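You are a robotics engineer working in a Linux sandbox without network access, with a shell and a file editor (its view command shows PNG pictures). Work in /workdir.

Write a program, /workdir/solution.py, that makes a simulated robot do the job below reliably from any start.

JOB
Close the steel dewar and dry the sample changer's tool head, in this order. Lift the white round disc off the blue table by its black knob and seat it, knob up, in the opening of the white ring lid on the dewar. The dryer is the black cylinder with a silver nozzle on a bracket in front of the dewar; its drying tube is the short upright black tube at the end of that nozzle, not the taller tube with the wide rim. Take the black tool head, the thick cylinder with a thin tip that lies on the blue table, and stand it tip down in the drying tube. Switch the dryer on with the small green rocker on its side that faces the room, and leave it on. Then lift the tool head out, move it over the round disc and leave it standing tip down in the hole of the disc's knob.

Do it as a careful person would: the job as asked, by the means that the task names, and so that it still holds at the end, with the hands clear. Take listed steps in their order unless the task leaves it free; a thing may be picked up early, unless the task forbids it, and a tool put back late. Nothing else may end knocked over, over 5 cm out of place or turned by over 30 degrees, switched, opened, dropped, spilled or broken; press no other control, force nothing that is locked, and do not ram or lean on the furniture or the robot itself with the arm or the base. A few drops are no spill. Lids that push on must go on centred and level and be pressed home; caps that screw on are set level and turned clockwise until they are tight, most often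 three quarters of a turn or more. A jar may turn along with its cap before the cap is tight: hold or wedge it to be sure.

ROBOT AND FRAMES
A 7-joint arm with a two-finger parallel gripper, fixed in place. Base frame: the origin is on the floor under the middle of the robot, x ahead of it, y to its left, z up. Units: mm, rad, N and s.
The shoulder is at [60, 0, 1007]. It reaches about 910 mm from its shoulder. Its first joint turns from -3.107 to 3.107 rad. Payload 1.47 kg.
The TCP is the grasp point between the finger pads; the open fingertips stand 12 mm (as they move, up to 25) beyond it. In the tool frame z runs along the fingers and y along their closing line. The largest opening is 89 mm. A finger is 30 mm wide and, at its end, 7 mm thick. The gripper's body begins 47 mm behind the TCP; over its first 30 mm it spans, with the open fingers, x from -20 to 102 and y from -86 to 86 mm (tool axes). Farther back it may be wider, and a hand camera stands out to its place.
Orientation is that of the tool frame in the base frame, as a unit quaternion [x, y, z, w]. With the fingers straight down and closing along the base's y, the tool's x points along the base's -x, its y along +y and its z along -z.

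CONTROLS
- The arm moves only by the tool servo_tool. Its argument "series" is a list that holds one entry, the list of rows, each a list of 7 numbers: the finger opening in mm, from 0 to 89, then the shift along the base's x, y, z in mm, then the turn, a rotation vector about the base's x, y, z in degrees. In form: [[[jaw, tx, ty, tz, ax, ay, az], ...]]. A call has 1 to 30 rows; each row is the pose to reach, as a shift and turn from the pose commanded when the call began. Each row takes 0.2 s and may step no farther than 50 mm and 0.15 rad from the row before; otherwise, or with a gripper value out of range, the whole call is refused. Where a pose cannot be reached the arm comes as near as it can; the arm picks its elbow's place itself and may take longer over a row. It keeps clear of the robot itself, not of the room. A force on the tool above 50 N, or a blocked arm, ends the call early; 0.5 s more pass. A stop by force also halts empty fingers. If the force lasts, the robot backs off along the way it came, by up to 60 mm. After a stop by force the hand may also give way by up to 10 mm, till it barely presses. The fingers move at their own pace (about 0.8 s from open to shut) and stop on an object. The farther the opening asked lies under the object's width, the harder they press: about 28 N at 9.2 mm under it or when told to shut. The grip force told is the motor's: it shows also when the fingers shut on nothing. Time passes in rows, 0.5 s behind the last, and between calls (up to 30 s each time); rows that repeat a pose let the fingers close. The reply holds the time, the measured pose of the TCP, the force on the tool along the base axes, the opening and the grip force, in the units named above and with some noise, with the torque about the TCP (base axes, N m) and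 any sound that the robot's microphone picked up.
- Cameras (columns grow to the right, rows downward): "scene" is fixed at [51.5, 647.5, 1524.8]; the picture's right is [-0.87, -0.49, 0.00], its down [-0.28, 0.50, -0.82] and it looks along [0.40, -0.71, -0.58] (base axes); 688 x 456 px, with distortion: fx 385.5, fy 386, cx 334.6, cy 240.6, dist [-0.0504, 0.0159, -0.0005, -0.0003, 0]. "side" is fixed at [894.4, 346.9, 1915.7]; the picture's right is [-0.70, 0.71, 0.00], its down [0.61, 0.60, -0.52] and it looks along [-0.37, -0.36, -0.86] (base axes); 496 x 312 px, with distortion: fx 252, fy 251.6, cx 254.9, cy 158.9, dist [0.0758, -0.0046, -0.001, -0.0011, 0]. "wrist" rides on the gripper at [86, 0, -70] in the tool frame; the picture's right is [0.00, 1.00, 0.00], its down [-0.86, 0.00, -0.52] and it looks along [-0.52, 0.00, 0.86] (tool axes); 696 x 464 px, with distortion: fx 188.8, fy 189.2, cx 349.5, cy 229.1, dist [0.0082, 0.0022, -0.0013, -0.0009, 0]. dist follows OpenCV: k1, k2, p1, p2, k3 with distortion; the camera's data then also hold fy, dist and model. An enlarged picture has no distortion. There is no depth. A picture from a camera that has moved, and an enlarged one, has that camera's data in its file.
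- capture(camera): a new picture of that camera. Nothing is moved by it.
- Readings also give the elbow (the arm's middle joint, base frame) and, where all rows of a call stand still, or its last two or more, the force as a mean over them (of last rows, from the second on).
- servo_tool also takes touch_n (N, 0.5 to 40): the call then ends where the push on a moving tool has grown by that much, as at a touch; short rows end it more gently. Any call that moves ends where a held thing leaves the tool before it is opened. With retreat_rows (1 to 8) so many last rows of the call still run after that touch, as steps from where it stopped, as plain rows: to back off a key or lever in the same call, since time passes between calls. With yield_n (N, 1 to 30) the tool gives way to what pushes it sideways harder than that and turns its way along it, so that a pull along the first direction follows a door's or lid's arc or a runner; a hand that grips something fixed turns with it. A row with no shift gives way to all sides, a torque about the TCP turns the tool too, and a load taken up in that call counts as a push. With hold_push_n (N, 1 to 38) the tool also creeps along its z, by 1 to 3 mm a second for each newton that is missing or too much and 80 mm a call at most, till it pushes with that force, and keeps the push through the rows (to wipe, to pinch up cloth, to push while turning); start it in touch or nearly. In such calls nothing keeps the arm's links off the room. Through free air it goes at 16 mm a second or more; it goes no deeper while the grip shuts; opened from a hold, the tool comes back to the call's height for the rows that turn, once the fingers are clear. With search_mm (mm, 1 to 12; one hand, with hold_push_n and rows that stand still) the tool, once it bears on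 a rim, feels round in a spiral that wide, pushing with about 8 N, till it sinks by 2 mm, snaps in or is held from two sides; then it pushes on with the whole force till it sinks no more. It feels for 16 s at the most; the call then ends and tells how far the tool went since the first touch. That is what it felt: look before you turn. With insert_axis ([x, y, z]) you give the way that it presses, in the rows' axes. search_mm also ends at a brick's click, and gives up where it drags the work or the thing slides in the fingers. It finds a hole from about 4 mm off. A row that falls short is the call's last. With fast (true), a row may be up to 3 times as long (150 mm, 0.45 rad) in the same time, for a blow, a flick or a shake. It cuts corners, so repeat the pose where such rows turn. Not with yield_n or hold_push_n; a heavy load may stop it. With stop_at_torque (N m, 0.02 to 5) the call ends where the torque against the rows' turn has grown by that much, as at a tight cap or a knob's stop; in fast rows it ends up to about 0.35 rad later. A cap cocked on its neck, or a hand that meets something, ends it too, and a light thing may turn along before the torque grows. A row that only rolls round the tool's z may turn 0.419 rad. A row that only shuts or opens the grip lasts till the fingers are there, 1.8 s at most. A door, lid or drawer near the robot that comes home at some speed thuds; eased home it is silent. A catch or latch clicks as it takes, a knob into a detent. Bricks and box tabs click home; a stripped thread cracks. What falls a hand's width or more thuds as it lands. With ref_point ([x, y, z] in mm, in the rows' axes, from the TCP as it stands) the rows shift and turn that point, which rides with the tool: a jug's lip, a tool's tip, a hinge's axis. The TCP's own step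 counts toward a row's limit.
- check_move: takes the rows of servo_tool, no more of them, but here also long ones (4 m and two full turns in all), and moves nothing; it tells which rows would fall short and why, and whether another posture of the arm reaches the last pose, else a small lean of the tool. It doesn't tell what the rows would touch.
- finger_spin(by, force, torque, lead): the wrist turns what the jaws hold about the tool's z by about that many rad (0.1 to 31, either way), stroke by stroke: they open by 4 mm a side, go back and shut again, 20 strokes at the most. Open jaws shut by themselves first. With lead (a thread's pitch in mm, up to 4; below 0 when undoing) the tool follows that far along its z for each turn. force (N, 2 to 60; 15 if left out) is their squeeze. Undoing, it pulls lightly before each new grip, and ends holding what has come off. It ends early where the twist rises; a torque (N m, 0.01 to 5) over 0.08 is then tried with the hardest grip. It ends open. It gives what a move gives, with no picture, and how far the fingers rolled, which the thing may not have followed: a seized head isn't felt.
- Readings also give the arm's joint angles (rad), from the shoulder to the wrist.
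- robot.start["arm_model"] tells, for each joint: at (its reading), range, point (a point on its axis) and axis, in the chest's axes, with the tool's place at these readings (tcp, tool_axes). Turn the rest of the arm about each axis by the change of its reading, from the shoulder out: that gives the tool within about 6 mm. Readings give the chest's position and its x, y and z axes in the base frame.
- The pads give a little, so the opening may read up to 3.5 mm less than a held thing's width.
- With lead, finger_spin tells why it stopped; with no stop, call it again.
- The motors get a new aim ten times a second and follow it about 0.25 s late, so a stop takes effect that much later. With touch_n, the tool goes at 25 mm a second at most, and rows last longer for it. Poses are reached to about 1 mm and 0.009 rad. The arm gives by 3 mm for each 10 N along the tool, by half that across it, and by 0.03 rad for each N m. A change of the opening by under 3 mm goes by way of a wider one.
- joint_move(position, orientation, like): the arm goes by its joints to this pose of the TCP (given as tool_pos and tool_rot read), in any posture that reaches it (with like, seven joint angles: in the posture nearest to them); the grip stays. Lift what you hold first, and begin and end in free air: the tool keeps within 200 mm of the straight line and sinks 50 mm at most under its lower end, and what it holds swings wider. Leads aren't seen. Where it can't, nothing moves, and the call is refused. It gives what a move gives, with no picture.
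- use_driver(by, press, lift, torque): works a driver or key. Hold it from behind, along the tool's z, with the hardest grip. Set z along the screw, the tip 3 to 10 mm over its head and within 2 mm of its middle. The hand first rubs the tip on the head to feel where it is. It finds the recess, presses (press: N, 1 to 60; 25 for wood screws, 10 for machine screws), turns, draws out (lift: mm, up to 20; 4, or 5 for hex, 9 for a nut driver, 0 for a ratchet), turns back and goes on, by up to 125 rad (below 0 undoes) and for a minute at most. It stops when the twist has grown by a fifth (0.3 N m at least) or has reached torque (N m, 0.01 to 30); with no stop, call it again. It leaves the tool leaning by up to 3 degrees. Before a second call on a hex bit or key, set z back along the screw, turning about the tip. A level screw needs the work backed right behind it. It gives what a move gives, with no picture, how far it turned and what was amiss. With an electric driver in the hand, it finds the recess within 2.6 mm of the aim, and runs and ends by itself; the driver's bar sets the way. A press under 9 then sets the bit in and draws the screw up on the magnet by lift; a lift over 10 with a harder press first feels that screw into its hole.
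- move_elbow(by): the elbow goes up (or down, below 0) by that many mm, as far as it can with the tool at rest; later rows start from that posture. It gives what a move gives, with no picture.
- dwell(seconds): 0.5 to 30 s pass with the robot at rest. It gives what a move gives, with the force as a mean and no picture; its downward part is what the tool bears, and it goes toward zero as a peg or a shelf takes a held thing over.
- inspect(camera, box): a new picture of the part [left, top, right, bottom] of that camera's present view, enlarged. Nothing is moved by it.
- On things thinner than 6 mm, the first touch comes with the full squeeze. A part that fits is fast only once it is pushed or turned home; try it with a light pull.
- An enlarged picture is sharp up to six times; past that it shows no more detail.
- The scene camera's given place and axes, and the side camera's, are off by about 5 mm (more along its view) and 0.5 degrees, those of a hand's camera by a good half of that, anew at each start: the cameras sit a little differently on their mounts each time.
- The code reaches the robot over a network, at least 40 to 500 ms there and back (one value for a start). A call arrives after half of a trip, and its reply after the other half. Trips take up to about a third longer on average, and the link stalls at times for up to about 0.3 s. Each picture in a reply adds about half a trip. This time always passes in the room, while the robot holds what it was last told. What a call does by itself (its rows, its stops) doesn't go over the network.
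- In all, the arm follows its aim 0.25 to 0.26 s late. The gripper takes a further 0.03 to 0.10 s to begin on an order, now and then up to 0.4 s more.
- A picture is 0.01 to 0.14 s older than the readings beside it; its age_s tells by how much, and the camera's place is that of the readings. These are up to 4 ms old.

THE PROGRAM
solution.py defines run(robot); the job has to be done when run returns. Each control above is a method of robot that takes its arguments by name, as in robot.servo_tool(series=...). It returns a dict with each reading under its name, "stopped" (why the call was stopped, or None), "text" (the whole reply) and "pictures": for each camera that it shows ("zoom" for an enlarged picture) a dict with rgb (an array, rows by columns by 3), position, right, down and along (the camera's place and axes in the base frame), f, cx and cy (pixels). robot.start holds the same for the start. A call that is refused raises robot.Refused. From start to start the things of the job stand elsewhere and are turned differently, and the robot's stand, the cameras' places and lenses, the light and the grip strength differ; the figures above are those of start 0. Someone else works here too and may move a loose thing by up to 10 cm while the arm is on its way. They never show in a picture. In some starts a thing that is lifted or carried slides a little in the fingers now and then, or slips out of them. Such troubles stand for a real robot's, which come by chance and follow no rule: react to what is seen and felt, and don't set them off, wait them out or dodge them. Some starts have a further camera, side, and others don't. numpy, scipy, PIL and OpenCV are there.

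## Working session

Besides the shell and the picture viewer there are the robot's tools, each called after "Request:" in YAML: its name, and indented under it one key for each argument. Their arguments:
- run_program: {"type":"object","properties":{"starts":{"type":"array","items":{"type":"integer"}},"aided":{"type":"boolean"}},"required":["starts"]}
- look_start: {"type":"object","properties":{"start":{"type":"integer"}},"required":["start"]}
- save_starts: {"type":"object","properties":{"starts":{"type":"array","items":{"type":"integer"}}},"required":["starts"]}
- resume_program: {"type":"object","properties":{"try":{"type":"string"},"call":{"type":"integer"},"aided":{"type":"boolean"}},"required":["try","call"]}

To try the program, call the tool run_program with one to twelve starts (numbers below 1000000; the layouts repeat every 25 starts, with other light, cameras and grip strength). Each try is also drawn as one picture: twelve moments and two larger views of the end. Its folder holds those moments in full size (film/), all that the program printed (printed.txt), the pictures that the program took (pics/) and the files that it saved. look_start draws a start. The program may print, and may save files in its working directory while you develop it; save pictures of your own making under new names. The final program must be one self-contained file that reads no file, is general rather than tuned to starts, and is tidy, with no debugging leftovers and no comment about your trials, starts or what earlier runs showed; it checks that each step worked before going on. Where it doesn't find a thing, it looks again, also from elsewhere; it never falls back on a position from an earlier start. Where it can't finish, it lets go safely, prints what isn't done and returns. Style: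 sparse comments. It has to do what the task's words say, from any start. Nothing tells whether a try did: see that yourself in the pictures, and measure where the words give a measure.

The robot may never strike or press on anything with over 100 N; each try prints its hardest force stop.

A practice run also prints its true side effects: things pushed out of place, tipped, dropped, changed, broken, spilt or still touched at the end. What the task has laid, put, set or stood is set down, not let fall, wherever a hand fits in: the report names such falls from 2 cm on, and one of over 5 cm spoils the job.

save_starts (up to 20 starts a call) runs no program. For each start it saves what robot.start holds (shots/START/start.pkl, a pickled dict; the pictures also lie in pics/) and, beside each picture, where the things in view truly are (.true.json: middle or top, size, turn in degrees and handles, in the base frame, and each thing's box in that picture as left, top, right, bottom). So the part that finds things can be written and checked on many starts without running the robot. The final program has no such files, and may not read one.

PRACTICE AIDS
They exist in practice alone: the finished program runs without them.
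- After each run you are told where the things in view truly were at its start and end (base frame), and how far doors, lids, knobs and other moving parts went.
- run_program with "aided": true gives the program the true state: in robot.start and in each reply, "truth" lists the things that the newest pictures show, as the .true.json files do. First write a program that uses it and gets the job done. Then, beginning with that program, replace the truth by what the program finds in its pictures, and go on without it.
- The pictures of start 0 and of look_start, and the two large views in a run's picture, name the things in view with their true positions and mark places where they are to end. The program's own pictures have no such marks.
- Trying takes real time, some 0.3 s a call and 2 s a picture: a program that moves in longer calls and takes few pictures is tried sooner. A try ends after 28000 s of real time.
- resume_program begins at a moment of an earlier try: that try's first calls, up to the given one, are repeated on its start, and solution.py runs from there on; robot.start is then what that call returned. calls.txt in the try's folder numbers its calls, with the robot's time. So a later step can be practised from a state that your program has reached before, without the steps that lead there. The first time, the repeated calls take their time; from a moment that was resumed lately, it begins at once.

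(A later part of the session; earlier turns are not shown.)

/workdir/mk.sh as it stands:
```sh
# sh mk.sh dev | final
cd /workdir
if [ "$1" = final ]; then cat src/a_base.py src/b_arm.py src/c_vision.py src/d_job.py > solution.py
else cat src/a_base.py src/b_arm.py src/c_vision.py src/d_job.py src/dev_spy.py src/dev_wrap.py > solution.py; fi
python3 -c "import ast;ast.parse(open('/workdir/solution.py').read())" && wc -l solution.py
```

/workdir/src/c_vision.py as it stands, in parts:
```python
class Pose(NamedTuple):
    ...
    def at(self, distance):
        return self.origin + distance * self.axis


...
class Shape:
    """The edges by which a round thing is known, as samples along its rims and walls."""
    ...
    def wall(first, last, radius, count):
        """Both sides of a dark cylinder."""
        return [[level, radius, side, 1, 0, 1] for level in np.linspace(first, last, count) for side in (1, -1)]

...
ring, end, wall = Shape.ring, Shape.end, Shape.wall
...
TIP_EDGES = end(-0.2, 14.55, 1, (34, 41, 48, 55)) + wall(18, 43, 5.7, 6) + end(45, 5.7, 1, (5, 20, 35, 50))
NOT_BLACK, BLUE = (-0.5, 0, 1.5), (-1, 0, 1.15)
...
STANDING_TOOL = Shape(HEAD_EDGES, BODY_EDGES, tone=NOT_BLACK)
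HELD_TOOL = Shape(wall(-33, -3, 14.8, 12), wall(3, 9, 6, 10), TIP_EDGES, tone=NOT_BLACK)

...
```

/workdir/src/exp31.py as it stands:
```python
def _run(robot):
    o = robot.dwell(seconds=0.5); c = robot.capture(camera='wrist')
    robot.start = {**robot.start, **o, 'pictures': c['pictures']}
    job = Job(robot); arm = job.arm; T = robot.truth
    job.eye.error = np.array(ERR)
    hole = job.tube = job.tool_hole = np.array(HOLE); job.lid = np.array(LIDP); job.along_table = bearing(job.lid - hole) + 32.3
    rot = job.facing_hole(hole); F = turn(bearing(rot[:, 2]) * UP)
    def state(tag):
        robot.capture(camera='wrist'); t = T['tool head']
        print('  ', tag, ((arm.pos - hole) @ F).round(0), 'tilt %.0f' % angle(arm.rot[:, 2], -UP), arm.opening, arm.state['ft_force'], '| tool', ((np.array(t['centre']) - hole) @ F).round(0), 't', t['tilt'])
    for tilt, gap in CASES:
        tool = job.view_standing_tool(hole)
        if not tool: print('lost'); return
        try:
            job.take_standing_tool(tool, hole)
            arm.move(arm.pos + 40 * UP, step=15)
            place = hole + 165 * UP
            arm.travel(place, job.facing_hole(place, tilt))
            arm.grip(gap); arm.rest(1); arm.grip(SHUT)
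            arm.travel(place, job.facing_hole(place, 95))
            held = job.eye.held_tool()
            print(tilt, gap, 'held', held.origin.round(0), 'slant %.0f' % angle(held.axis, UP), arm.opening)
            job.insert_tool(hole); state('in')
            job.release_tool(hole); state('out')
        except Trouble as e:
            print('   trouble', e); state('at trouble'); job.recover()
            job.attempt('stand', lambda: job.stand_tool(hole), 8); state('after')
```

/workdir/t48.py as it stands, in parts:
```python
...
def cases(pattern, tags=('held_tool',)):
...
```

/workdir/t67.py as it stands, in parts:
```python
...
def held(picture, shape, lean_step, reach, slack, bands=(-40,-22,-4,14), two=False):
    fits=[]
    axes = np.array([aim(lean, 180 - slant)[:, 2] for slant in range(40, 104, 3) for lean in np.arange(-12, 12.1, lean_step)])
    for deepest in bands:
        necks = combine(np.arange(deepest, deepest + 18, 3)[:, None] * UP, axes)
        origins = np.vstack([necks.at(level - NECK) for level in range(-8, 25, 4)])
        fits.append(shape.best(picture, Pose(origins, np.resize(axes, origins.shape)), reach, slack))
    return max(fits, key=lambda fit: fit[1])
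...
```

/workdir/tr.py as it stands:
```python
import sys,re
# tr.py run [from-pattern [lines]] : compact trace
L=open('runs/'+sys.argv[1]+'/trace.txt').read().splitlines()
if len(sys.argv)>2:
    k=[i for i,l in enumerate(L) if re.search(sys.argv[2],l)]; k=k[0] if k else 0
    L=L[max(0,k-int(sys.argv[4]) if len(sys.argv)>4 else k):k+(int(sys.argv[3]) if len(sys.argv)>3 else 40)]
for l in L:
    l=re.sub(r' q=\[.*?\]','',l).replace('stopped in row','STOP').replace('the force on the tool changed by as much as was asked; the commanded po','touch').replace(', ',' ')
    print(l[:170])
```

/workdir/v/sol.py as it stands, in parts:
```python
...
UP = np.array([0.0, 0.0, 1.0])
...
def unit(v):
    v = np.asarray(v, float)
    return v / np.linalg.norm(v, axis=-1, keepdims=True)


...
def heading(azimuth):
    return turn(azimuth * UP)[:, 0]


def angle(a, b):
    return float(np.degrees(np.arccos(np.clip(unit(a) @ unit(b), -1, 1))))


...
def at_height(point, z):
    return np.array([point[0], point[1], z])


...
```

```bash
cd /workdir; cat > t78.py <<'E'
from t48 import *
from multiprocessing import Pool
import t67
S=(20,20,10,10)
M={'33':Shape(wall(-33, -3, 14.8, 12), wall(3, 9, 6, 10), TIP_EDGES, tone=NOT_BLACK),
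   '40':Shape(wall(-40, -3, 14.8, 14), wall(3, 9, 6, 10), TIP_EDGES, tone=NOT_BLACK),
   '45':Shape(wall(-45, -3, 14.8, 15), wall(3, 9, 6, 10), TIP_EDGES, tone=NOT_BLACK),
   '40/8':Shape(wall(-40, -3, 14.7, 14), wall(3, 9, 5.9, 8), TIP_EDGES, tone=NOT_BLACK)}
def err(c,p):
    run,k,P,c,o,rot,t=c
    if p is None: return 99
    w=rot@p.axis; f=unit(at_height(rot[:,2],0)); side=np.degrees(np.arcsin(w@np.cross(UP,f))); fwd=np.degrees(np.arcsin(w@f))
    true=np.sqrt(max(t['tilt']**2-side**2,0)) if t['tilt']>1 else 0.5
    d=c+rot.T@(4.5*heading(t['yaw']))-p.at(-47); return d[2]+92*np.radians(true-fwd)
def work(c):
    bands=(-40,-22) if c[3][2]<-20 else (-22,-4,14)
    R=[t67.held(c[2],m,3,2,S,bands) for m in M.values()]
    return c[0],c[1],c[3][2],[(q,err(c,p)) for p,q in R]
if __name__=='__main__':
    cv2.setNumThreads(1)
    C=[c for pat in sys.argv[1:] for c in cases(pat) if c[3] is not None and angle(c[5][:,2],-UP)>90]
    A=[];Z=[]
    with Pool(2) as p:
        for run,k,z,R in p.imap(work,C):
            A.append(R); Z.append(z)
            if z>-20 and max(abs(e) for _,e in R)>3.5: print(run,k,'z%.0f'%z,*['| %.2f %+.1f'%r for r in R],flush=True)
    A=np.array(A); Z=np.array(Z)
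    for m in (Z<-20,Z>=-20): print(m.sum(),np.percentile(abs(A[m,:,1]),[50,90],axis=0).round(1).tolist(),(abs(A[m,:,1])>4.5).sum(0),A[m,:,0].min(0).round(2))
E
timeout 570 python3 t78.py 070 069 066 063
```

```text
063_start51 117 z2 | 0.78 -10.0 | 0.92 +0.8 | 0.77 -4.6 | 0.94 +0.8
063_start71 119 z4 | 0.86 +0.8 | 0.89 +1.1 | 0.88 +9.6 | 0.86 +1.0
22 [[1.9, 2.1, 2.5, 3.2], [4.9, 5.9, 3.8, 5.0]] [3 3 1 6] [0.87 0.82 0.83 0.79]
49 [[0.8, 0.8, 0.6, 0.8], [1.7, 1.5, 1.6, 1.6]] [1 0 2 0] [0.78 0.79 0.77 0.83]
```

```bash
cd /workdir; sed -i 's/HELD_TOOL = Shape(wall(-33, -3, 14.8, 12)/HELD_TOOL = Shape(wall(-40, -3, 14.8, 14)/' src/c_vision.py; grep -n "^HELD_TOOL" src/c_vision.py; sh mk.sh dev; cat armconst.py src/exp31.py >> solution.py; cat >> solution.py <<'E'
ERR=[2.09, 0.77, -0.74, 0.17, -0.07, -0.06]; HOLE=[527.5,361.3,1039.]; LIDP=[527.7,361.1,1008.]
CASES=[(100,34),(105,35),(110,35),(100,36),(110,34),(105,36),(102,35)]
E
sed -i 's/job.along_table = bearing(job.lid - hole) + 32.3/job.along_table = 135/' solution.py
```

```text
192:HELD_TOOL = Shape(wall(-40, -3, 14.8, 14), wall(3, 9, 6, 10), TIP_EDGES, tone=NOT_BLACK)
1064 solution.py
```

Request:
resume_program:
  try: "066_start30"
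  call: 134
  aided: true

```text
start 30: the program ran to its end; ended at 650 s after 240 calls; force stops 0; side effects: none; picture: runs/072_start30/film.png
truly, at the start (base frame, mm): round disc middle [332.0, 603.0, 815.0], turned 52.0 degrees; ring lid seat top [528.0, 362.0, 1008.0], turned -45.0 degrees; tool head middle [56.0, 795.0, 825.0], turned -45.0 degrees; drying tube top [628.0, -84.0, 882.0], turned -45.0 degrees; disc port top [332.0, 603.0, 786.0], turned 52.0 degrees
truly, at the end (base frame, mm): round disc middle [527.0, 361.0, 1023.0], turned -32.0 degrees; ring lid seat top [528.0, 362.0, 1008.0], turned -45.0 degrees; tool head middle [524.0, 353.0, 1086.0], turned 67.0 degrees; drying tube top [628.0, -84.0, 882.0], turned -45.0 degrees; disc port top [527.0, 361.0, 994.0], turned -32.0 degrees; ring lid middle [528.0, 362.0, 1005.0], turned -45.0 degrees; small spot lamp middle [540.0, 660.0, 943.0], turned -45.0 degrees
truly, parts that move: goniometer turntable turns from -16 (shut) to 16 (open) degrees: 0 at the start, 0 to 0 on the way, 0 at the end; right mirror knob turns from -150 (shut) to 150 (open) degrees: 40 at the start, 40 to 40 on the way, 40 at the end
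100 34 held [ 76.   1. -24.] slant 89 28.4
   in [32. -1. 78.] tilt 84 28.0 [0.3, -0.1, -3.5] | tool [ 0. -1. 53.] t 4
   out [-66.  51. 134.] tilt 70 88.6 [0.0, 0.0, 0.4] | tool [-11.  14.  50.] t 14
105 35 held [ 86.   1. -37.] slant 95 34.2
   in [41. -0. 88.] tilt 88 34.2 [-0.3, -0.4, 0.6] | tool [ 4. -3. 50.] t 8
   out [-65.  50. 135.] tilt 70 88.6 [0.2, -0.2, 0.4] | tool [-7. -3. 47.] t 0
110 35 held [ 87.   0. -38.] slant 97 34.1
   in [42. -1. 88.] tilt 88 34.1 [1.5, 0.8, 2.2] | tool [ 6. -4. 50.] t 8
   out [-67.  51. 135.] tilt 70 88.9 [0.1, -0.1, -0.3] | tool [-7. -5. 47.] t 0
100 36 held [ 75.   1. -28.] slant 94 30.8
   in [35. -1. 81.] tilt 85 30.8 [0.1, 0.5, -4.0] | tool [ 5. -5. 55.] t 8
   out [-67.  51. 134.] tilt 70 88.7 [0.1, 0.3, -0.3] | tool [14. -6. 51.] t 14
110 34 held [ 87.   1. -37.] slant 97 34.1
   in [39. -2. 89.] tilt 89 34.5 [-0.4, -0.1, 2.9] | tool [ 4. -4. 49.] t 8
   out [-65.  49. 134.] tilt 70 88.6 [0.5, 0.0, -0.1] | tool [-8. -3. 47.] t 0
105 36 held [ 87.   0. -37.] slant 97 34.0
   in [39. -2. 89.] tilt 89 34.0 [-0.4, 0.1, 0.3] | tool [ 2. -2. 50.] t 8
   out [-64.  51. 134.] tilt 70 88.7 [-0.1, 0.2, -0.3] | tool [-9. -0. 47.] t 0
102 35 held [ 87.   4. -34.] slant 95 41.7
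   in [40.  0. 88.] tilt 87 41.7 [0.6, 0.8, 2.1] | tool [ 4. -1. 50.] t 8
   out [-66.  51. 132.] tilt 70 88.8 [0.1, 0.1, -0.7] | tool [-9. -1. 47.] t 0
```

```bash
cd /workdir; cp -r src src_v9; sh mk.sh dev; cat rep.py
```

```text
1064 solution.py
import sys,glob,re,pickle,numpy as np
from scipy.spatial.transform import Rotation as R
for run in sorted(sum([glob.glob('runs/'+a+'*') for a in sys.argv[1:]],[])):
    try: T=open(run+'/trace.txt').read()
    except FileNotFoundError: print(run,'no trace'); continue
    L=pickle.load(open(run+'/log.pkl','rb'))
    out=[]
    for e in L:
        if e['tag']=='held_tool' and e['call']=='inspect':
            t={t['name']:t for t in e['out'].get('truth',[])}.get('tool head')
            if t:
                p=np.array(e['last']['tool_pos']);r=R.from_quat(e['last']['tool_rot']).as_matrix()
                c=(np.array(t['centre'])-p)@r; out.append('(%.0f,%.0f)'%(c[0],c[2]))
    q=lambda n: ' '.join(re.findall(r'BEST %s q=(\S+)'%n,T))
    print(run[5:],'ref',T.count('REFUSED'),'oor',T.count('out of reach'),'held',' '.join('%.2f'%max(map(float,q('held_tool').split()[i:i+4])) for i in range(0,len(q('held_tool').split()),4)),'stand',q('standing_tool'),'meas min',min(re.findall(r'BEST measure q=(\S+)',T),default=None),*out)
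    for l in re.findall(r'^!!.*',T,re.M): print('     ',l[:150])
```

Request:
run_program:
  starts: [75,76,77,80,81,82,84,86,87,88,89,91]
  aided: true

```text
start 75: the program ran to its end; ended at 274 s after 137 calls; force stops 0; side effects: none; picture: runs/073_start75/film.png
truly, at the start (base frame, mm): round disc middle [680.0, 203.0, 815.0], turned 91.0 degrees; ring lid seat top [679.0, -218.0, 1008.0], turned -90.0 degrees; tool head middle [652.0, 422.0, 825.0], turned -90.0 degrees; drying tube top [435.0, -604.0, 882.0], turned -90.0 degrees; dryer switch middle [397.0, -448.0, 863.0], turned to 12.0 degrees (shut 12.0, open -12.0); disc port top [680.0, 203.0, 786.0], turned 91.0 degrees
truly, at the end (base frame, mm): round disc middle [678.0, -218.0, 1023.0], turned 1.0 degrees; ring lid seat top [679.0, -218.0, 1008.0], turned -90.0 degrees; tool head middle [672.0, -220.0, 1086.0], turned 12.0 degrees; drying tube top [435.0, -604.0, 882.0], turned -90.0 degrees; disc port top [678.0, -218.0, 994.0], turned 1.0 degrees; ring lid middle [679.0, -218.0, 1005.0], turned -90.0 degrees; blue sample puck middle [715.0, -284.0, 862.0], turned -90.0 degrees; yellow cable tag middle [681.0, -48.0, 825.0], turned to 0.0 degrees (shut -70.0, open 70.0)
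truly, parts that move: dryer switch turns from 12 (shut) to -12 (open) degrees: 12 at the start, -12 to 12 on the way, -12 at the end; yellow cable tag turns from -70 (shut) to 70 (open) degrees: 0 at the start, 0 to 0 on the way, 0 at the end; red stop button slides from 0 (shut) to 5 (open) mm: 0 at the start, 0 to 0 on the way, 0 at the end; goniometer turntable turns from -16 (shut) to 16 (open) degrees: 0 at the start, 0 to 0 on the way, 0 at the end; left mirror knob turns from -150 (shut) to 150 (open) degrees: 0 at the start, 0 to 0 on the way, 0 at the end; right mirror knob turns from -150 (shut) to 150 (open) degrees: 40 at the start, 40 to 40 on the way, 40 at the end; cream cable tag turns from -70 (shut) to 70 (open) degrees: -0 at the start, -0 to -0 on the way, -0 at the end; scan button slides from 0 (shut) to 3 (open) mm: -0 at the start, -0 to -0 on the way, -0 at the end
The dewar is closed, the dryer is on and the tool head stands in the disc's knob.

start 76: the program ran to its end; ended at 284 s after 138 calls; force stops 0; side effects: none; picture: runs/073_start76/film.png
truly, at the start (base frame, mm): round disc middle [693.0, 152.0, 815.0], turned -105.0 degrees; ring lid seat top [679.0, -168.0, 1008.0], turned -90.0 degrees; tool head middle [652.0, 472.0, 825.0], turned -90.0 degrees; drying tube top [435.0, -554.0, 882.0], turned -90.0 degrees; dryer switch middle [397.0, -398.0, 863.0], turned to 12.0 degrees (shut 12.0, open -12.0); disc port top [693.0, 152.0, 786.0], turned -105.0 degrees; ring lid middle [679.0, -168.0, 1005.0], turned -90.0 degrees
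truly, at the end (base frame, mm): round disc middle [676.0, -169.0, 1023.0], turned 171.0 degrees; ring lid seat top [677.0, -169.0, 1008.0], turned -88.0 degrees; tool head middle [669.0, -171.0, 1086.0], turned 16.0 degrees; drying tube top [435.0, -554.0, 882.0], turned -90.0 degrees; disc port top [676.0, -169.0, 994.0], turned 171.0 degrees; ring lid middle [677.0, -169.0, 1005.0], turned -88.0 degrees; blue sample puck middle [715.0, -234.0, 862.0], turned -90.0 degrees; yellow cable tag middle [681.0, 2.0, 825.0], turned to 0.0 degrees (shut -70.0, open 70.0)
truly, parts that move: dryer switch turns from 12 (shut) to -12 (open) degrees: 12 at the start, -12 to 12 on the way, -12 at the end; yellow cable tag turns from -70 (shut) to 70 (open) degrees: 0 at the start, 0 to 0 on the way, 0 at the end; red stop button slides from 0 (shut) to 5 (open) mm: 0 at the start, 0 to 0 on the way, 0 at the end; right mirror knob turns from -150 (shut) to 150 (open) degrees: 40 at the start, 40 to 40 on the way, 40 at the end; left mirror knob turns from -150 (shut) to 150 (open) degrees: 0 at the start, 0 to 0 on the way, 0 at the end; cream cable tag turns from -70 (shut) to 70 (open) degrees: -0 at the start, -0 to -0 on the way, -0 at the end; goniometer turntable turns from -16 (shut) to 16 (open) degrees: 0 at the start, 0 to 0 on the way, 0 at the end; scan button slides from 0 (shut) to 3 (open) mm: -0 at the start, -0 to -0 on the way, -0 at the end
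The dewar is closed, the dryer is on and the tool head stands in the disc's knob.

start 77: the program ran to its end; ended at 321 s after 176 calls; force stops 1, the hardest at 57 N; side effects: none; picture: runs/073_start77/film.png
truly, at the start (base frame, mm): round disc middle [288.0, 515.0, 815.0], turned -36.0 degrees; ring lid seat top [528.0, 291.0, 1008.0], turned -45.0 degrees; tool head middle [56.0, 724.0, 825.0], turned -45.0 degrees; drying tube top [628.0, -154.0, 882.0], turned -45.0 degrees; dryer switch middle [491.0, -71.0, 863.0], turned to 12.0 degrees (shut 12.0, open -12.0); disc port top [288.0, 515.0, 786.0], turned -36.0 degrees; ring lid middle [528.0, 291.0, 1005.0], turned -45.0 degrees; green sample puck middle [546.0, 366.0, 862.0], turned -45.0 degrees; blue sample puck middle [600.0, 270.0, 862.0], turned -45.0 degrees
truly, at the end (base frame, mm): round disc middle [528.0, 290.0, 1023.0], turned 151.0 degrees; ring lid seat top [528.0, 291.0, 1008.0], turned -45.0 degrees; tool head middle [525.0, 284.0, 1086.0], turned 66.0 degrees; drying tube top [628.0, -154.0, 882.0], turned -45.0 degrees; disc port top [528.0, 290.0, 994.0], turned 151.0 degrees; ring lid middle [528.0, 291.0, 1005.0], turned -45.0 degrees
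truly, parts that move: dryer switch turns from 12 (shut) to -12 (open) degrees: 12 at the start, -12 to 12 on the way, -12 at the end; red stop button slides from 0 (shut) to 5 (open) mm: 0 at the start, 0 to 0 on the way, 0 at the end; right mirror knob turns from -150 (shut) to 150 (open) degrees: 40 at the start, 40 to 40 on the way, 40 at the end; yellow cable tag turns from -70 (shut) to 70 (open) degrees: 0 at the start, 0 to 0 on the way, 0 at the end; cream cable tag turns from -70 (shut) to 70 (open) degrees: -0 at the start, -0 to -0 on the way, -0 at the end; left mirror knob turns from -150 (shut) to 150 (open) degrees: 0 at the start, 0 to 0 on the way, 0 at the end; goniometer turntable turns from -16 (shut) to 16 (open) degrees: 0 at the start, 0 to 0 on the way, 0 at the end; scan button slides from 0 (shut) to 3 (open) mm: -0 at the start, -0 to -0 on the way, -0 at the end
Trying to seat the disc in the lid: the disc did not get over the flange.
Trying to seat the disc in the lid: the knob slid in the fingers.
The dewar is closed, the dryer is on and the tool head stands in the disc's knob.

start 80: the program ran to its end; ended at 292 s after 136 calls; force stops 0; side effects: none; picture: runs/073_start80/film.png
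truly, at the start (base frame, mm): round disc middle [332.0, 603.0, 815.0], turned 52.0 degrees; ring lid seat top [528.0, 361.0, 1008.0], turned -45.0 degrees; tool head middle [56.0, 795.0, 825.0], turned -45.0 degrees; drying tube top [628.0, -84.0, 882.0], turned -45.0 degrees; disc port top [332.0, 603.0, 786.0], turned 52.0 degrees
truly, at the end (base frame, mm): round disc middle [528.0, 362.0, 1023.0], turned -32.0 degrees; ring lid seat top [528.0, 361.0, 1008.0], turned -45.0 degrees; tool head middle [526.0, 355.0, 1086.0], turned 69.0 degrees; drying tube top [628.0, -84.0, 882.0], turned -45.0 degrees; disc port top [528.0, 362.0, 994.0], turned -32.0 degrees; ring lid middle [528.0, 361.0, 1005.0], turned -45.0 degrees; blue sample puck middle [600.0, 340.0, 862.0], turned -45.0 degrees; yellow cable tag middle [409.0, 484.0, 825.0], turned to 0.0 degrees (shut -70.0, open 70.0)
truly, parts that move: yellow cable tag turns from -70 (shut) to 70 (open) degrees: 0 at the start, 0 to 0 on the way, 0 at the end; dryer switch turns from 12 (shut) to -12 (open) degrees: 12 at the start, -12 to 12 on the way, -12 at the end; red stop button slides from 0 (shut) to 5 (open) mm: 0 at the start, 0 to 0 on the way, 0 at the end; right mirror knob turns from -150 (shut) to 150 (open) degrees: 40 at the start, 40 to 40 on the way, 40 at the end; cream cable tag turns from -70 (shut) to 70 (open) degrees: -0 at the start, -0 to -0 on the way, -0 at the end; goniometer turntable turns from -16 (shut) to 16 (open) degrees: 0 at the start, 0 to 0 on the way, 0 at the end; left mirror knob turns from -150 (shut) to 150 (open) degrees: 0 at the start, 0 to 0 on the way, 0 at the end; scan button slides from 0 (shut) to 3 (open) mm: -0 at the start, -0 to -0 on the way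, -0 at the end
The dewar is closed, the dryer is on and the tool head stands in the disc's knob.

start 81: the program ran to its end; ended at 271 s after 136 calls; force stops 0; side effects: none; picture: runs/073_start81/film.png
truly, at the start (base frame, mm): round disc middle [284.0, 626.0, 815.0], turned -123.0 degrees; ring lid seat top [564.0, 326.0, 1008.0], turned -45.0 degrees; tool head middle [92.0, 760.0, 825.0], turned -45.0 degrees; drying tube top [664.0, -119.0, 882.0], turned -45.0 degrees; disc port top [284.0, 626.0, 786.0], turned -123.0 degrees
truly, at the end (base frame, mm): round disc middle [563.0, 326.0, 1023.0], turned 150.0 degrees; ring lid seat top [564.0, 326.0, 1008.0], turned -45.0 degrees; tool head middle [559.0, 319.0, 1086.0], turned 63.0 degrees; drying tube top [664.0, -119.0, 882.0], turned -45.0 degrees; disc port top [563.0, 326.0, 994.0], turned 150.0 degrees; ring lid middle [564.0, 326.0, 1005.0], turned -45.0 degrees; blue sample puck middle [636.0, 305.0, 862.0], turned -45.0 degrees; yellow cable tag middle [445.0, 448.0, 825.0], turned to 0.0 degrees (shut -70.0, open 70.0)
truly, parts that move: yellow cable tag turns from -70 (shut) to 70 (open) degrees: 0 at the start, 0 to 0 on the way, 0 at the end; dryer switch turns from 12 (shut) to -12 (open) degrees: 12 at the start, -12 to 12 on the way, -12 at the end; red stop button slides from 0 (shut) to 5 (open) mm: 0 at the start, 0 to 0 on the way, 0 at the end; goniometer turntable turns from -16 (shut) to 16 (open) degrees: 0 at the start, 0 to 0 on the way, 0 at the end; left mirror knob turns from -150 (shut) to 150 (open) degrees: 0 at the start, 0 to 0 on the way, 0 at the end; right mirror knob turns from -150 (shut) to 150 (open) degrees: 40 at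 the start, 40 to 40 on the way, 40 at the end; scan button slides from 0 (shut) to 3 (open) mm: -0 at the start, -0 to -0 on the way, -0 at the end
The dewar is closed, the dryer is on and the tool head stands in the disc's knob.

start 82: the program ran to its end; ended at 279 s after 137 calls; force stops 0; side effects: none; picture: runs/073_start82/film.png
truly, at the start (base frame, mm): round disc middle [615.0, 272.0, 815.0], turned 84.0 degrees; ring lid seat top [629.0, -168.0, 1008.0], turned -90.0 degrees; tool head middle [602.0, 472.0, 825.0], turned -90.0 degrees; drying tube top [385.0, -553.0, 882.0], turned -90.0 degrees; dryer switch middle [347.0, -397.0, 863.0], turned to 12.0 degrees (shut 12.0, open -12.0); disc port top [615.0, 272.0, 786.0], turned 84.0 degrees; ring lid middle [629.0, -168.0, 1005.0], turned -90.0 degrees
truly, at the end (base frame, mm): round disc middle [628.0, -168.0, 1023.0], turned -8.0 degrees; ring lid seat top [629.0, -168.0, 1008.0], turned -90.0 degrees; tool head middle [621.0, -170.0, 1086.0], turned 14.0 degrees; drying tube top [385.0, -553.0, 882.0], turned -90.0 degrees; disc port top [628.0, -168.0, 994.0], turned -8.0 degrees; ring lid middle [629.0, -168.0, 1005.0], turned -90.0 degrees; blue sample puck middle [665.0, -234.0, 862.0], turned -90.0 degrees; cream cable tag middle [618.0, -4.0, 834.0], turned to -0.0 degrees (shut -70.0, open 70.0); yellow cable tag middle [631.0, 2.0, 825.0], turned to 0.0 degrees (shut -70.0, open 70.0)
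truly, parts that move: dryer switch turns from 12 (shut) to -12 (open) degrees: 12 at the start, -12 to 12 on the way, -12 at the end; cream cable tag turns from -70 (shut) to 70 (open) degrees: -0 at the start, -0 to -0 on the way, -0 at the end; yellow cable tag turns from -70 (shut) to 70 (open) degrees: 0 at the start, 0 to 0 on the way, 0 at the end; red stop button slides from 0 (shut) to 5 (open) mm: 0 at the start, 0 to 0 on the way, 0 at the end; goniometer turntable turns from -16 (shut) to 16 (open) degrees: 0 at the start, 0 to 0 on the way, 0 at the end; right mirror knob turns from -150 (shut) to 150 (open) degrees: 40 at the start, 40 to 40 on the way, 40 at the end; left mirror knob turns from -150 (shut) to 150 (open) degrees: 0 at the start, 0 to 0 on the way, 0 at the end; scan button slides from 0 (shut) to 3 (open) mm: -0 at the start, -0 to -0 on the way, -0 at the end
The dewar is closed, the dryer is on and the tool head stands in the disc's knob.

start 84: the program ran to its end; ended at 257 s after 138 calls; force stops 0; side effects: none; picture: runs/073_start84/film.png
truly, at the start (base frame, mm): round disc middle [271.0, 550.0, 815.0], turned 157.0 degrees; ring lid seat top [528.0, 291.0, 1008.0], turned -45.0 degrees; tool head middle [56.0, 724.0, 825.0], turned -45.0 degrees; drying tube top [628.0, -154.0, 882.0], turned -45.0 degrees; disc port top [271.0, 550.0, 786.0], turned 157.0 degrees; ring lid middle [528.0, 291.0, 1005.0], turned -45.0 degrees
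truly, at the end (base frame, mm): round disc middle [528.0, 290.0, 1023.0], turned 67.0 degrees; ring lid seat top [528.0, 291.0, 1008.0], turned -45.0 degrees; tool head middle [526.0, 286.0, 1086.0], turned 63.0 degrees; drying tube top [628.0, -154.0, 882.0], turned -45.0 degrees; disc port top [528.0, 290.0, 994.0], turned 67.0 degrees; ring lid middle [528.0, 291.0, 1005.0], turned -45.0 degrees
truly, parts that move: dryer switch turns from 12 (shut) to -12 (open) degrees: 12 at the start, -12 to 12 on the way, -12 at the end; red stop button slides from 0 (shut) to 5 (open) mm: 0 at the start, 0 to 0 on the way, 0 at the end; right mirror knob turns from -150 (shut) to 150 (open) degrees: 40 at the start, 40 to 40 on the way, 40 at the end; left mirror knob turns from -150 (shut) to 150 (open) degrees: 0 at the start, 0 to 0 on the way, 0 at the end; cream cable tag turns from -70 (shut) to 70 (open) degrees: -0 at the start, -0 to -0 on the way, -0 at the end; yellow cable tag turns from -70 (shut) to 70 (open) degrees: 0 at the start, 0 to 0 on the way, 0 at the end; goniometer turntable turns from -16 (shut) to 16 (open) degrees: 0 at the start, 0 to 0 on the way, 0 at the end; scan button slides from 0 (shut) to 3 (open) mm: -0 at the start, -0 to -0 on the way, -0 at the end
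The dewar is closed, the dryer is on and the tool head stands in the disc's knob.

start 86: the program ran to its end; ended at 281 s after 137 calls; force stops 0; side effects: none; picture: runs/073_start86/film.png
truly, at the start (base frame, mm): round disc middle [647.0, 237.0, 815.0], turned -177.0 degrees; ring lid seat top [629.0, -168.0, 1008.0], turned -90.0 degrees; tool head middle [602.0, 472.0, 825.0], turned -90.0 degrees; drying tube top [385.0, -554.0, 882.0], turned -90.0 degrees; dryer switch middle [347.0, -398.0, 863.0], turned to 12.0 degrees (shut 12.0, open -12.0); disc port top [647.0, 237.0, 786.0], turned -177.0 degrees
truly, at the end (base frame, mm): round disc middle [628.0, -169.0, 1023.0], turned 97.0 degrees; ring lid seat top [629.0, -169.0, 1008.0], turned -90.0 degrees; tool head middle [621.0, -170.0, 1086.0], turned 15.0 degrees; drying tube top [385.0, -554.0, 882.0], turned -90.0 degrees; disc port top [628.0, -169.0, 994.0], turned 97.0 degrees; ring lid middle [629.0, -169.0, 1005.0], turned -90.0 degrees; blue sample puck middle [665.0, -234.0, 862.0], turned -90.0 degrees; cream cable tag middle [618.0, -4.0, 834.0], turned to -0.0 degrees (shut -70.0, open 70.0); yellow cable tag middle [631.0, 2.0, 825.0], turned to 0.0 degrees (shut -70.0, open 70.0)
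truly, parts that move: dryer switch turns from 12 (shut) to -12 (open) degrees: 12 at the start, -12 to 12 on the way, -12 at the end; cream cable tag turns from -70 (shut) to 70 (open) degrees: -0 at the start, -0 to -0 on the way, -0 at the end; yellow cable tag turns from -70 (shut) to 70 (open) degrees: 0 at the start, 0 to 0 on the way, 0 at the end; red stop button slides from 0 (shut) to 5 (open) mm: 0 at the start, 0 to 0 on the way, 0 at the end; goniometer turntable turns from -16 (shut) to 16 (open) degrees: 0 at the start, 0 to 0 on the way, 0 at the end; right mirror knob turns from -150 (shut) to 150 (open) degrees: 40 at the start, 40 to 40 on the way, 40 at the end; left mirror knob turns from -150 (shut) to 150 (open) degrees: 0 at the start, 0 to 0 on the way, 0 at the end; scan button slides from 0 (shut) to 3 (open) mm: -0 at the start, -0 to -0 on the way, -0 at the end
The dewar is closed, the dryer is on and the tool head stands in the disc's knob.

start 87: the program ran to its end; ended at 286 s after 138 calls; force stops 0; side effects: none; picture: runs/073_start87/film.png
truly, at the start (base frame, mm): round disc middle [677.0, 153.0, 815.0], turned -31.0 degrees; ring lid seat top [679.0, -218.0, 1008.0], turned -90.0 degrees; tool head middle [652.0, 422.0, 825.0], turned -90.0 degrees; drying tube top [435.0, -603.0, 882.0], turned -90.0 degrees; dryer switch middle [397.0, -447.0, 863.0], turned to 12.0 degrees (shut 12.0, open -12.0); disc port top [677.0, 153.0, 786.0], turned -31.0 degrees
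truly, at the end (base frame, mm): round disc middle [677.0, -216.0, 1023.0], turned -120.0 degrees; ring lid seat top [678.0, -216.0, 1008.0], turned -89.0 degrees; tool head middle [672.0, -217.0, 1086.0], turned 12.0 degrees; drying tube top [435.0, -603.0, 882.0], turned -90.0 degrees; disc port top [677.0, -216.0, 994.0], turned -120.0 degrees; ring lid middle [678.0, -216.0, 1005.0], turned -89.0 degrees; cream cable tag middle [668.0, -54.0, 834.0], turned to -0.0 degrees (shut -70.0, open 70.0); yellow cable tag middle [681.0, -48.0, 825.0], turned to 0.0 degrees (shut -70.0, open 70.0)
truly, parts that move: dryer switch turns from 12 (shut) to -12 (open) degrees: 12 at the start, -12 to 12 on the way, -12 at the end; cream cable tag turns from -70 (shut) to 70 (open) degrees: -0 at the start, -0 to -0 on the way, -0 at the end; yellow cable tag turns from -70 (shut) to 70 (open) degrees: 0 at the start, 0 to 0 on the way, 0 at the end; red stop button slides from 0 (shut) to 5 (open) mm: 0 at the start, 0 to 0 on the way, 0 at the end; right mirror knob turns from -150 (shut) to 150 (open) degrees: 40 at the start, 40 to 40 on the way, 40 at the end; left mirror knob turns from -150 (shut) to 150 (open) degrees: 0 at the start, 0 to 0 on the way, 0 at the end; goniometer turntable turns from -16 (shut) to 16 (open) degrees: 0 at the start, 0 to 0 on the way, 0 at the end; scan button slides from 0 (shut) to 3 (open) mm: -0 at the start, -0 to -0 on the way, -0 at the end
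The dewar is closed, the dryer is on and the tool head stands in the disc's knob.

start 88: the program ran to its end; ended at 354 s after 183 calls; force stops 0; side effects: none; picture: runs/073_start88/film.png
truly, at the start (base frame, mm): round disc middle [605.0, 170.0, 815.0], turned -171.0 degrees; ring lid seat top [629.0, -218.0, 1008.0], turned -90.0 degrees; tool head middle [602.0, 422.0, 825.0], turned -90.0 degrees; drying tube top [385.0, -603.0, 882.0], turned -90.0 degrees; disc port top [605.0, 170.0, 786.0], turned -171.0 degrees
truly, at the end (base frame, mm): round disc middle [629.0, -220.0, 1023.0], turned 80.0 degrees; ring lid seat top [630.0, -220.0, 1008.0], turned -90.0 degrees; tool head middle [621.0, -220.0, 1086.0], turned 10.0 degrees; drying tube top [385.0, -603.0, 882.0], turned -90.0 degrees; disc port top [629.0, -220.0, 994.0], turned 80.0 degrees; ring lid middle [630.0, -220.0, 1005.0], turned -90.0 degrees; yellow cable tag middle [631.0, -48.0, 825.0], turned to 0.0 degrees (shut -70.0, open 70.0)
truly, parts that move: yellow cable tag turns from -70 (shut) to 70 (open) degrees: 0 at the start, 0 to 0 on the way, 0 at the end; dryer switch turns from 12 (shut) to -12 (open) degrees: 12 at the start, -12 to 12 on the way, -12 at the end; red stop button slides from 0 (shut) to 5 (open) mm: 0 at the start, 0 to 0 on the way, 0 at the end; right mirror knob turns from -150 (shut) to 150 (open) degrees: 40 at the start, 40 to 40 on the way, 40 at the end; left mirror knob turns from -150 (shut) to 150 (open) degrees: 0 at the start, 0 to 0 on the way, 0 at the end; cream cable tag turns from -70 (shut) to 70 (open) degrees: -0 at the start, -0 to -0 on the way, -0 at the end; goniometer turntable turns from -16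 (shut) to 16 (open) degrees: 0 at the start, 0 to 0 on the way, 0 at the end; scan button slides from 0 (shut) to 3 (open) mm: -0 at the start, -0 to -0 on the way, -0 at the end
Trying to seat the disc in the lid: the knob slid in the fingers.
Trying to seat the disc in the lid: the arm fell short of a pose.
Trying to seat the disc in the lid: the knob slid in the fingers.
The dewar is closed, the dryer is on and the tool head stands in the disc's knob.

start 89: the program ran to its end; ended at 301 s after 138 calls; force stops 0; side effects: none; picture: runs/073_start89/film.png
truly, at the start (base frame, mm): round disc middle [244.0, 559.0, 815.0], turned 22.0 degrees; ring lid seat top [528.0, 291.0, 1008.0], turned -45.0 degrees; tool head middle [56.0, 724.0, 825.0], turned -45.0 degrees; drying tube top [628.0, -154.0, 882.0], turned -45.0 degrees; disc port top [244.0, 559.0, 786.0], turned 22.0 degrees; ring lid middle [528.0, 291.0, 1005.0], turned -45.0 degrees
truly, at the end (base frame, mm): round disc middle [528.0, 290.0, 1023.0], turned -70.0 degrees; ring lid seat top [528.0, 291.0, 1008.0], turned -45.0 degrees; tool head middle [524.0, 284.0, 1086.0], turned 62.0 degrees; drying tube top [628.0, -154.0, 882.0], turned -45.0 degrees; disc port top [528.0, 290.0, 994.0], turned -70.0 degrees; ring lid middle [528.0, 291.0, 1005.0], turned -45.0 degrees; blue sample puck middle [600.0, 270.0, 862.0], turned -45.0 degrees; yellow cable tag middle [409.0, 413.0, 825.0], turned to 0.0 degrees (shut -70.0, open 70.0)
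truly, parts that move: yellow cable tag turns from -70 (shut) to 70 (open) degrees: 0 at the start, 0 to 0 on the way, 0 at the end; dryer switch turns from 12 (shut) to -12 (open) degrees: 12 at the start, -12 to 12 on the way, -12 at the end; red stop button slides from 0 (shut) to 5 (open) mm: 0 at the start, 0 to 0 on the way, 0 at the end; right mirror knob turns from -150 (shut) to 150 (open) degrees: 40 at the start, 40 to 40 on the way, 40 at the end; left mirror knob turns from -150 (shut) to 150 (open) degrees: 0 at the start, 0 to 0 on the way, 0 at the end; cream cable tag turns from -70 (shut) to 70 (open) degrees: -0 at the start, -0 to -0 on the way, -0 at the end; goniometer turntable turns from -16 (shut) to 16 (open) degrees: 0 at the start, 0 to 0 on the way, 0 at the end; scan button slides from 0 (shut) to 3 (open) mm: -0 at the start, -0 to -0 on the way, -0 at the end
The dewar is closed, the dryer is on and the tool head stands in the disc's knob.

start 91: the program ran to its end; ended at 276 s after 136 calls; force stops 0; side effects: none; picture: runs/073_start91/film.png
truly, at the start (base frame, mm): round disc middle [266.0, 649.0, 815.0], turned 132.0 degrees; ring lid seat top [528.0, 362.0, 1008.0], turned -45.0 degrees; tool head middle [56.0, 795.0, 825.0], turned -45.0 degrees; drying tube top [628.0, -84.0, 882.0], turned -45.0 degrees; dryer switch middle [491.0, 0.0, 863.0], turned to 12.0 degrees (shut 12.0, open -12.0); disc port top [266.0, 649.0, 786.0], turned 132.0 degrees; ring lid middle [528.0, 362.0, 1005.0], turned -45.0 degrees
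truly, at the end (base frame, mm): round disc middle [528.0, 361.0, 1023.0], turned 41.0 degrees; ring lid seat top [529.0, 361.0, 1008.0], turned -45.0 degrees; tool head middle [526.0, 355.0, 1086.0], turned 69.0 degrees; drying tube top [628.0, -84.0, 882.0], turned -45.0 degrees; dryer switch middle [491.0, 0.0, 863.0], turned to -12.0 degrees (shut 12.0, open -12.0); disc port top [528.0, 361.0, 994.0], turned 41.0 degrees; ring lid middle [529.0, 361.0, 1005.0], turned -45.0 degrees
truly, parts that move: dryer switch turns from 12 (shut) to -12 (open) degrees: 12 at the start, -12 to 12 on the way, -12 at the end; red stop button slides from 0 (shut) to 5 (open) mm: 0 at the start, 0 to 0 on the way, 0 at the end; right mirror knob turns from -150 (shut) to 150 (open) degrees: 40 at the start, 40 to 40 on the way, 40 at the end; left mirror knob turns from -150 (shut) to 150 (open) degrees: 0 at the start, 0 to 0 on the way, 0 at the end; goniometer turntable turns from -16 (shut) to 16 (open) degrees: 0 at the start, 0 to 0 on the way, 0 at the end; scan button slides from 0 (shut) to 3 (open) mm: -0 at the start, -0 to -0 on the way, -0 at the end
The dewar is closed, the dryer is on and the tool head stands in the disc's knob.
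```

```bash
cd /workdir; python3 rep.py 073; python3 tr.py 073_start77 '>> carry_disc' 52 4 | cut -c1-165 | sed 's/| tool head.*//'
```

```text
073_start75 ref 0 oor 0 held 1.00 0.97 0.87 stand 0.88 0.86 0.80 meas min 0.72 (20,10) (20,9) (19,3)
073_start76 ref 0 oor 0 held 1.00 1.00 0.97 stand 0.84 0.84 0.70 meas min 0.67 (18,10) (18,10) (17,4)
073_start77 ref 0 oor 0 held 1.00 1.00 0.92 stand 0.86 0.88 0.77 meas min 0.00 (19,10) (36,-31) (20,3)
      !! seat_disc after call 37: the disc did not get over the flange
      !! seat_disc after call 40: the knob slid in the fingers
073_start80 ref 0 oor 0 held 1.00 0.99 0.96 stand 0.91 0.86 0.72 meas min 0.68 (20,12) (21,11) (18,4)
073_start81 ref 0 oor 0 held 1.00 1.00 0.96 stand 0.89 0.92 0.69 meas min 0.74 (19,10) (20,10) (19,3)
073_start82 ref 0 oor 0 held 1.00 0.97 0.97 stand 0.95 0.91 0.66 meas min 0.67 (20,10) (19,10) (20,1)
073_start84 ref 0 oor 0 held 1.00 1.00 0.91 stand 0.91 0.92 0.78 meas min 0.67 (19,10) (19,10) (19,2)
073_start86 ref 0 oor 0 held 1.00 0.92 0.95 stand 0.89 0.88 0.66 meas min 0.70 (19,10) (19,10) (25,5)
073_start87 ref 0 oor 0 held 1.00 0.93 0.96 stand 0.91 0.89 0.69 meas min 0.68 (19,10) (41,-37) (25,3)
073_start88 ref 0 oor 0 held 1.00 1.00 0.82 stand 0.84 0.83 0.80 meas min 0.60 (20,10) (31,-24) (23,7)
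      !! seat_disc after call 33: the knob slid in the fingers
      !! seat_disc after call 62: the arm fell short of a pose
      !! seat_disc after call 65: the knob slid in the fingers
073_start89 ref 0 oor 0 held 1.00 0.96 0.83 stand 0.94 0.92 0.80 meas min 0.69 (19,10) (19,10) (20,2)
073_start91 ref 0 oor 0 held 1.00 1.00 0.96 stand 0.92 0.91 0.78 meas min 0.68 (19,12) (25,9) (26,2)
#29 servo t=50 p=[288.5 515.2 823.5] F=[0.8 0.8 3.7] o=80.6  
#30 servo t=52 p=[288.7 515.7 826.4] F=[0.4 -1.1 5.6] o=70.2  
#31 servo t=54 p=[288.4 515.8 858.4] F=[-0.7 0.1 -3.6] o=70.2  
#32 dwell t=56 p=[288.6 515.7 858.2] F=[0.1 -0.5 -3.1] o=70.2  
>> carry_disc
#33 servo t=60 p=[303.9 537.5 857.8] F=[-0.4 -0.1 -2.0] o=70.2  
#34 dwell t=61 p=[303.8 537.2 857.8] F=[1.3 -1.0 -1.6] o=70.2  
#35 servo t=66 p=[304.9 535.7 1031.1] F=[-0.9 0.9 -2.4] o=70.2  
#36 dwell t=67 p=[305.0 535.5 1030.7] F=[-0.3 0.0 -1.9] o=70.2  
#37 servo t=69 p=[311.6 514.6 1023.0] F=[-3.2 4.3 2.0] o=64.4 STOP 7: the force on the tool passed its limit at 57 N (the readings are from af 
!! seat_disc after call 37: the disc did not get over the flange
>> recover
#38 dwell t=71 p=[312.0 515.0 1023.9] F=[-1.8 3.9 1.4] o=64.4  
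>> seat_disc
#39 servo t=72 p=[312.2 515.2 1024.8] F=[-1.5 1.7 0.3] o=64.4 STOP 2: touchs 
#40 servo t=73 p=[314.5 513.3 1023.6] F=[0.6 -0.5 -0.4] o=88.9  ['heard: thud']
!! seat_disc after call 40: the knob slid in the fingers
>> recover
#41 dwell t=74 p=[314.4 513.3 1023.6] F=[0.8 -0.6 -0.2] o=88.9  
#42 servo t=75 p=[314.4 513.3 1023.6] F=[0.1 0.4 -0.5] o=88.9  
#43 servo t=77 p=[307.9 518.7 1070.3] F=[0.5 -0.9 0.6] o=88.9  
#44 servo t=78 p=[307.9 518.5 1070.3] F=[-0.1 -0.2 0.0] o=88.9  
>> seat_disc
>> take_disc
>> locate
#45 servo t=81 p=[283.4 462.5 1158.7] F=[0.2 -0.7 -1.0] o=88.9  
#46 joint t=84 p=[446.7 240.4 1214.3] F=[0.0 0.3 0.4] o=88.9  
#47 capture locate | round disc [304.0 579.0 815.0] t0 y-104.0 
#48 inspect measure-disc | round disc [304.0 579.0 815.0] t0 y-104.0 
      BEST measure q=0.00
#49 inspect measure-disc | round disc [304.0 579.0 815.0] t0 y-104.0 
      BEST measure q=0.13 [489.9 77.8 1007.4] tilt 1.0 az -149
#50 inspect measure-disc | round disc [304.0 579.0 815.0] t0 y-104.0 
      BEST measure q=0.00
#51 inspect measure-disc | round disc [304.0 579.0 815.0] t0 y-104.0 
      BEST measure q=0.00
#52 inspect measure-disc | round disc [304.0 579.0 815.0] t0 y-104.0 
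      BEST measure q=0.18 [435.1 458.6 1008.0] tilt 1.5 az 90
#53 inspect measure-disc | round disc [304.0 579.0 815.0] t0 y-104.0 
      BEST measure q=0.18 [585.7 145.4 1007.3] tilt 1.9 az -58
#54 inspect measure-disc | round disc [304.0 579.0 815.0] t0 y-104.0 
      BEST measure q=0.00
#55 inspect measure-disc | round disc [304.0 579.0 815.0] t0 y-104.0 
      BEST measure q=0.17 [600.4 167.3 1008.1] tilt 1.6 az 59
#56 joint t=88 p=[196.8 436.1 1114.8] F=[-0.1 -0.1 0.4] o=88.9  
#57 capture locate | round disc [304.0 579.0 815.0] t0 y-104.0 
#58 inspect measure-disc | round disc [304.0 579.0 815.0] t0 y-104.0 
      BEST measure q=1.00 [303.6 579.1 800.0] tilt 0.3 az 79
#59 joint t=95 p=[268.5 495.9 1160.0] F=[-0.5 -0.3 -0.3] o=88.9  
#60 servo t=98 p=[304.8 579.6 914.2] F=[0.7 0.6 0.8] o=88.9  
#61 servo t=99 p=[304.6 579.2 913.9] F=[0.3 -1.5 0.3] o=79.5  
#62 inspect measure-disc | round disc [304.0 579.0 815.0] t0 y-104.0 
      BEST measure q=0.94 [303.9 579.1 800.0] tilt 0.1 az 36
#63 servo t=101 p=[305.6 579.1 869.9] F=[0.4 -1.0 0.8] o=80.2  
#64 servo t=102 p=[304.9 579.5 852.9] F=[0.7 1.4 0.0] o=80.2  
#65 servo t=105 p=[303.6 579.3 823.6] F=[0.4 0.1 1.3] o=80.2 STOP 13: touch 
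```

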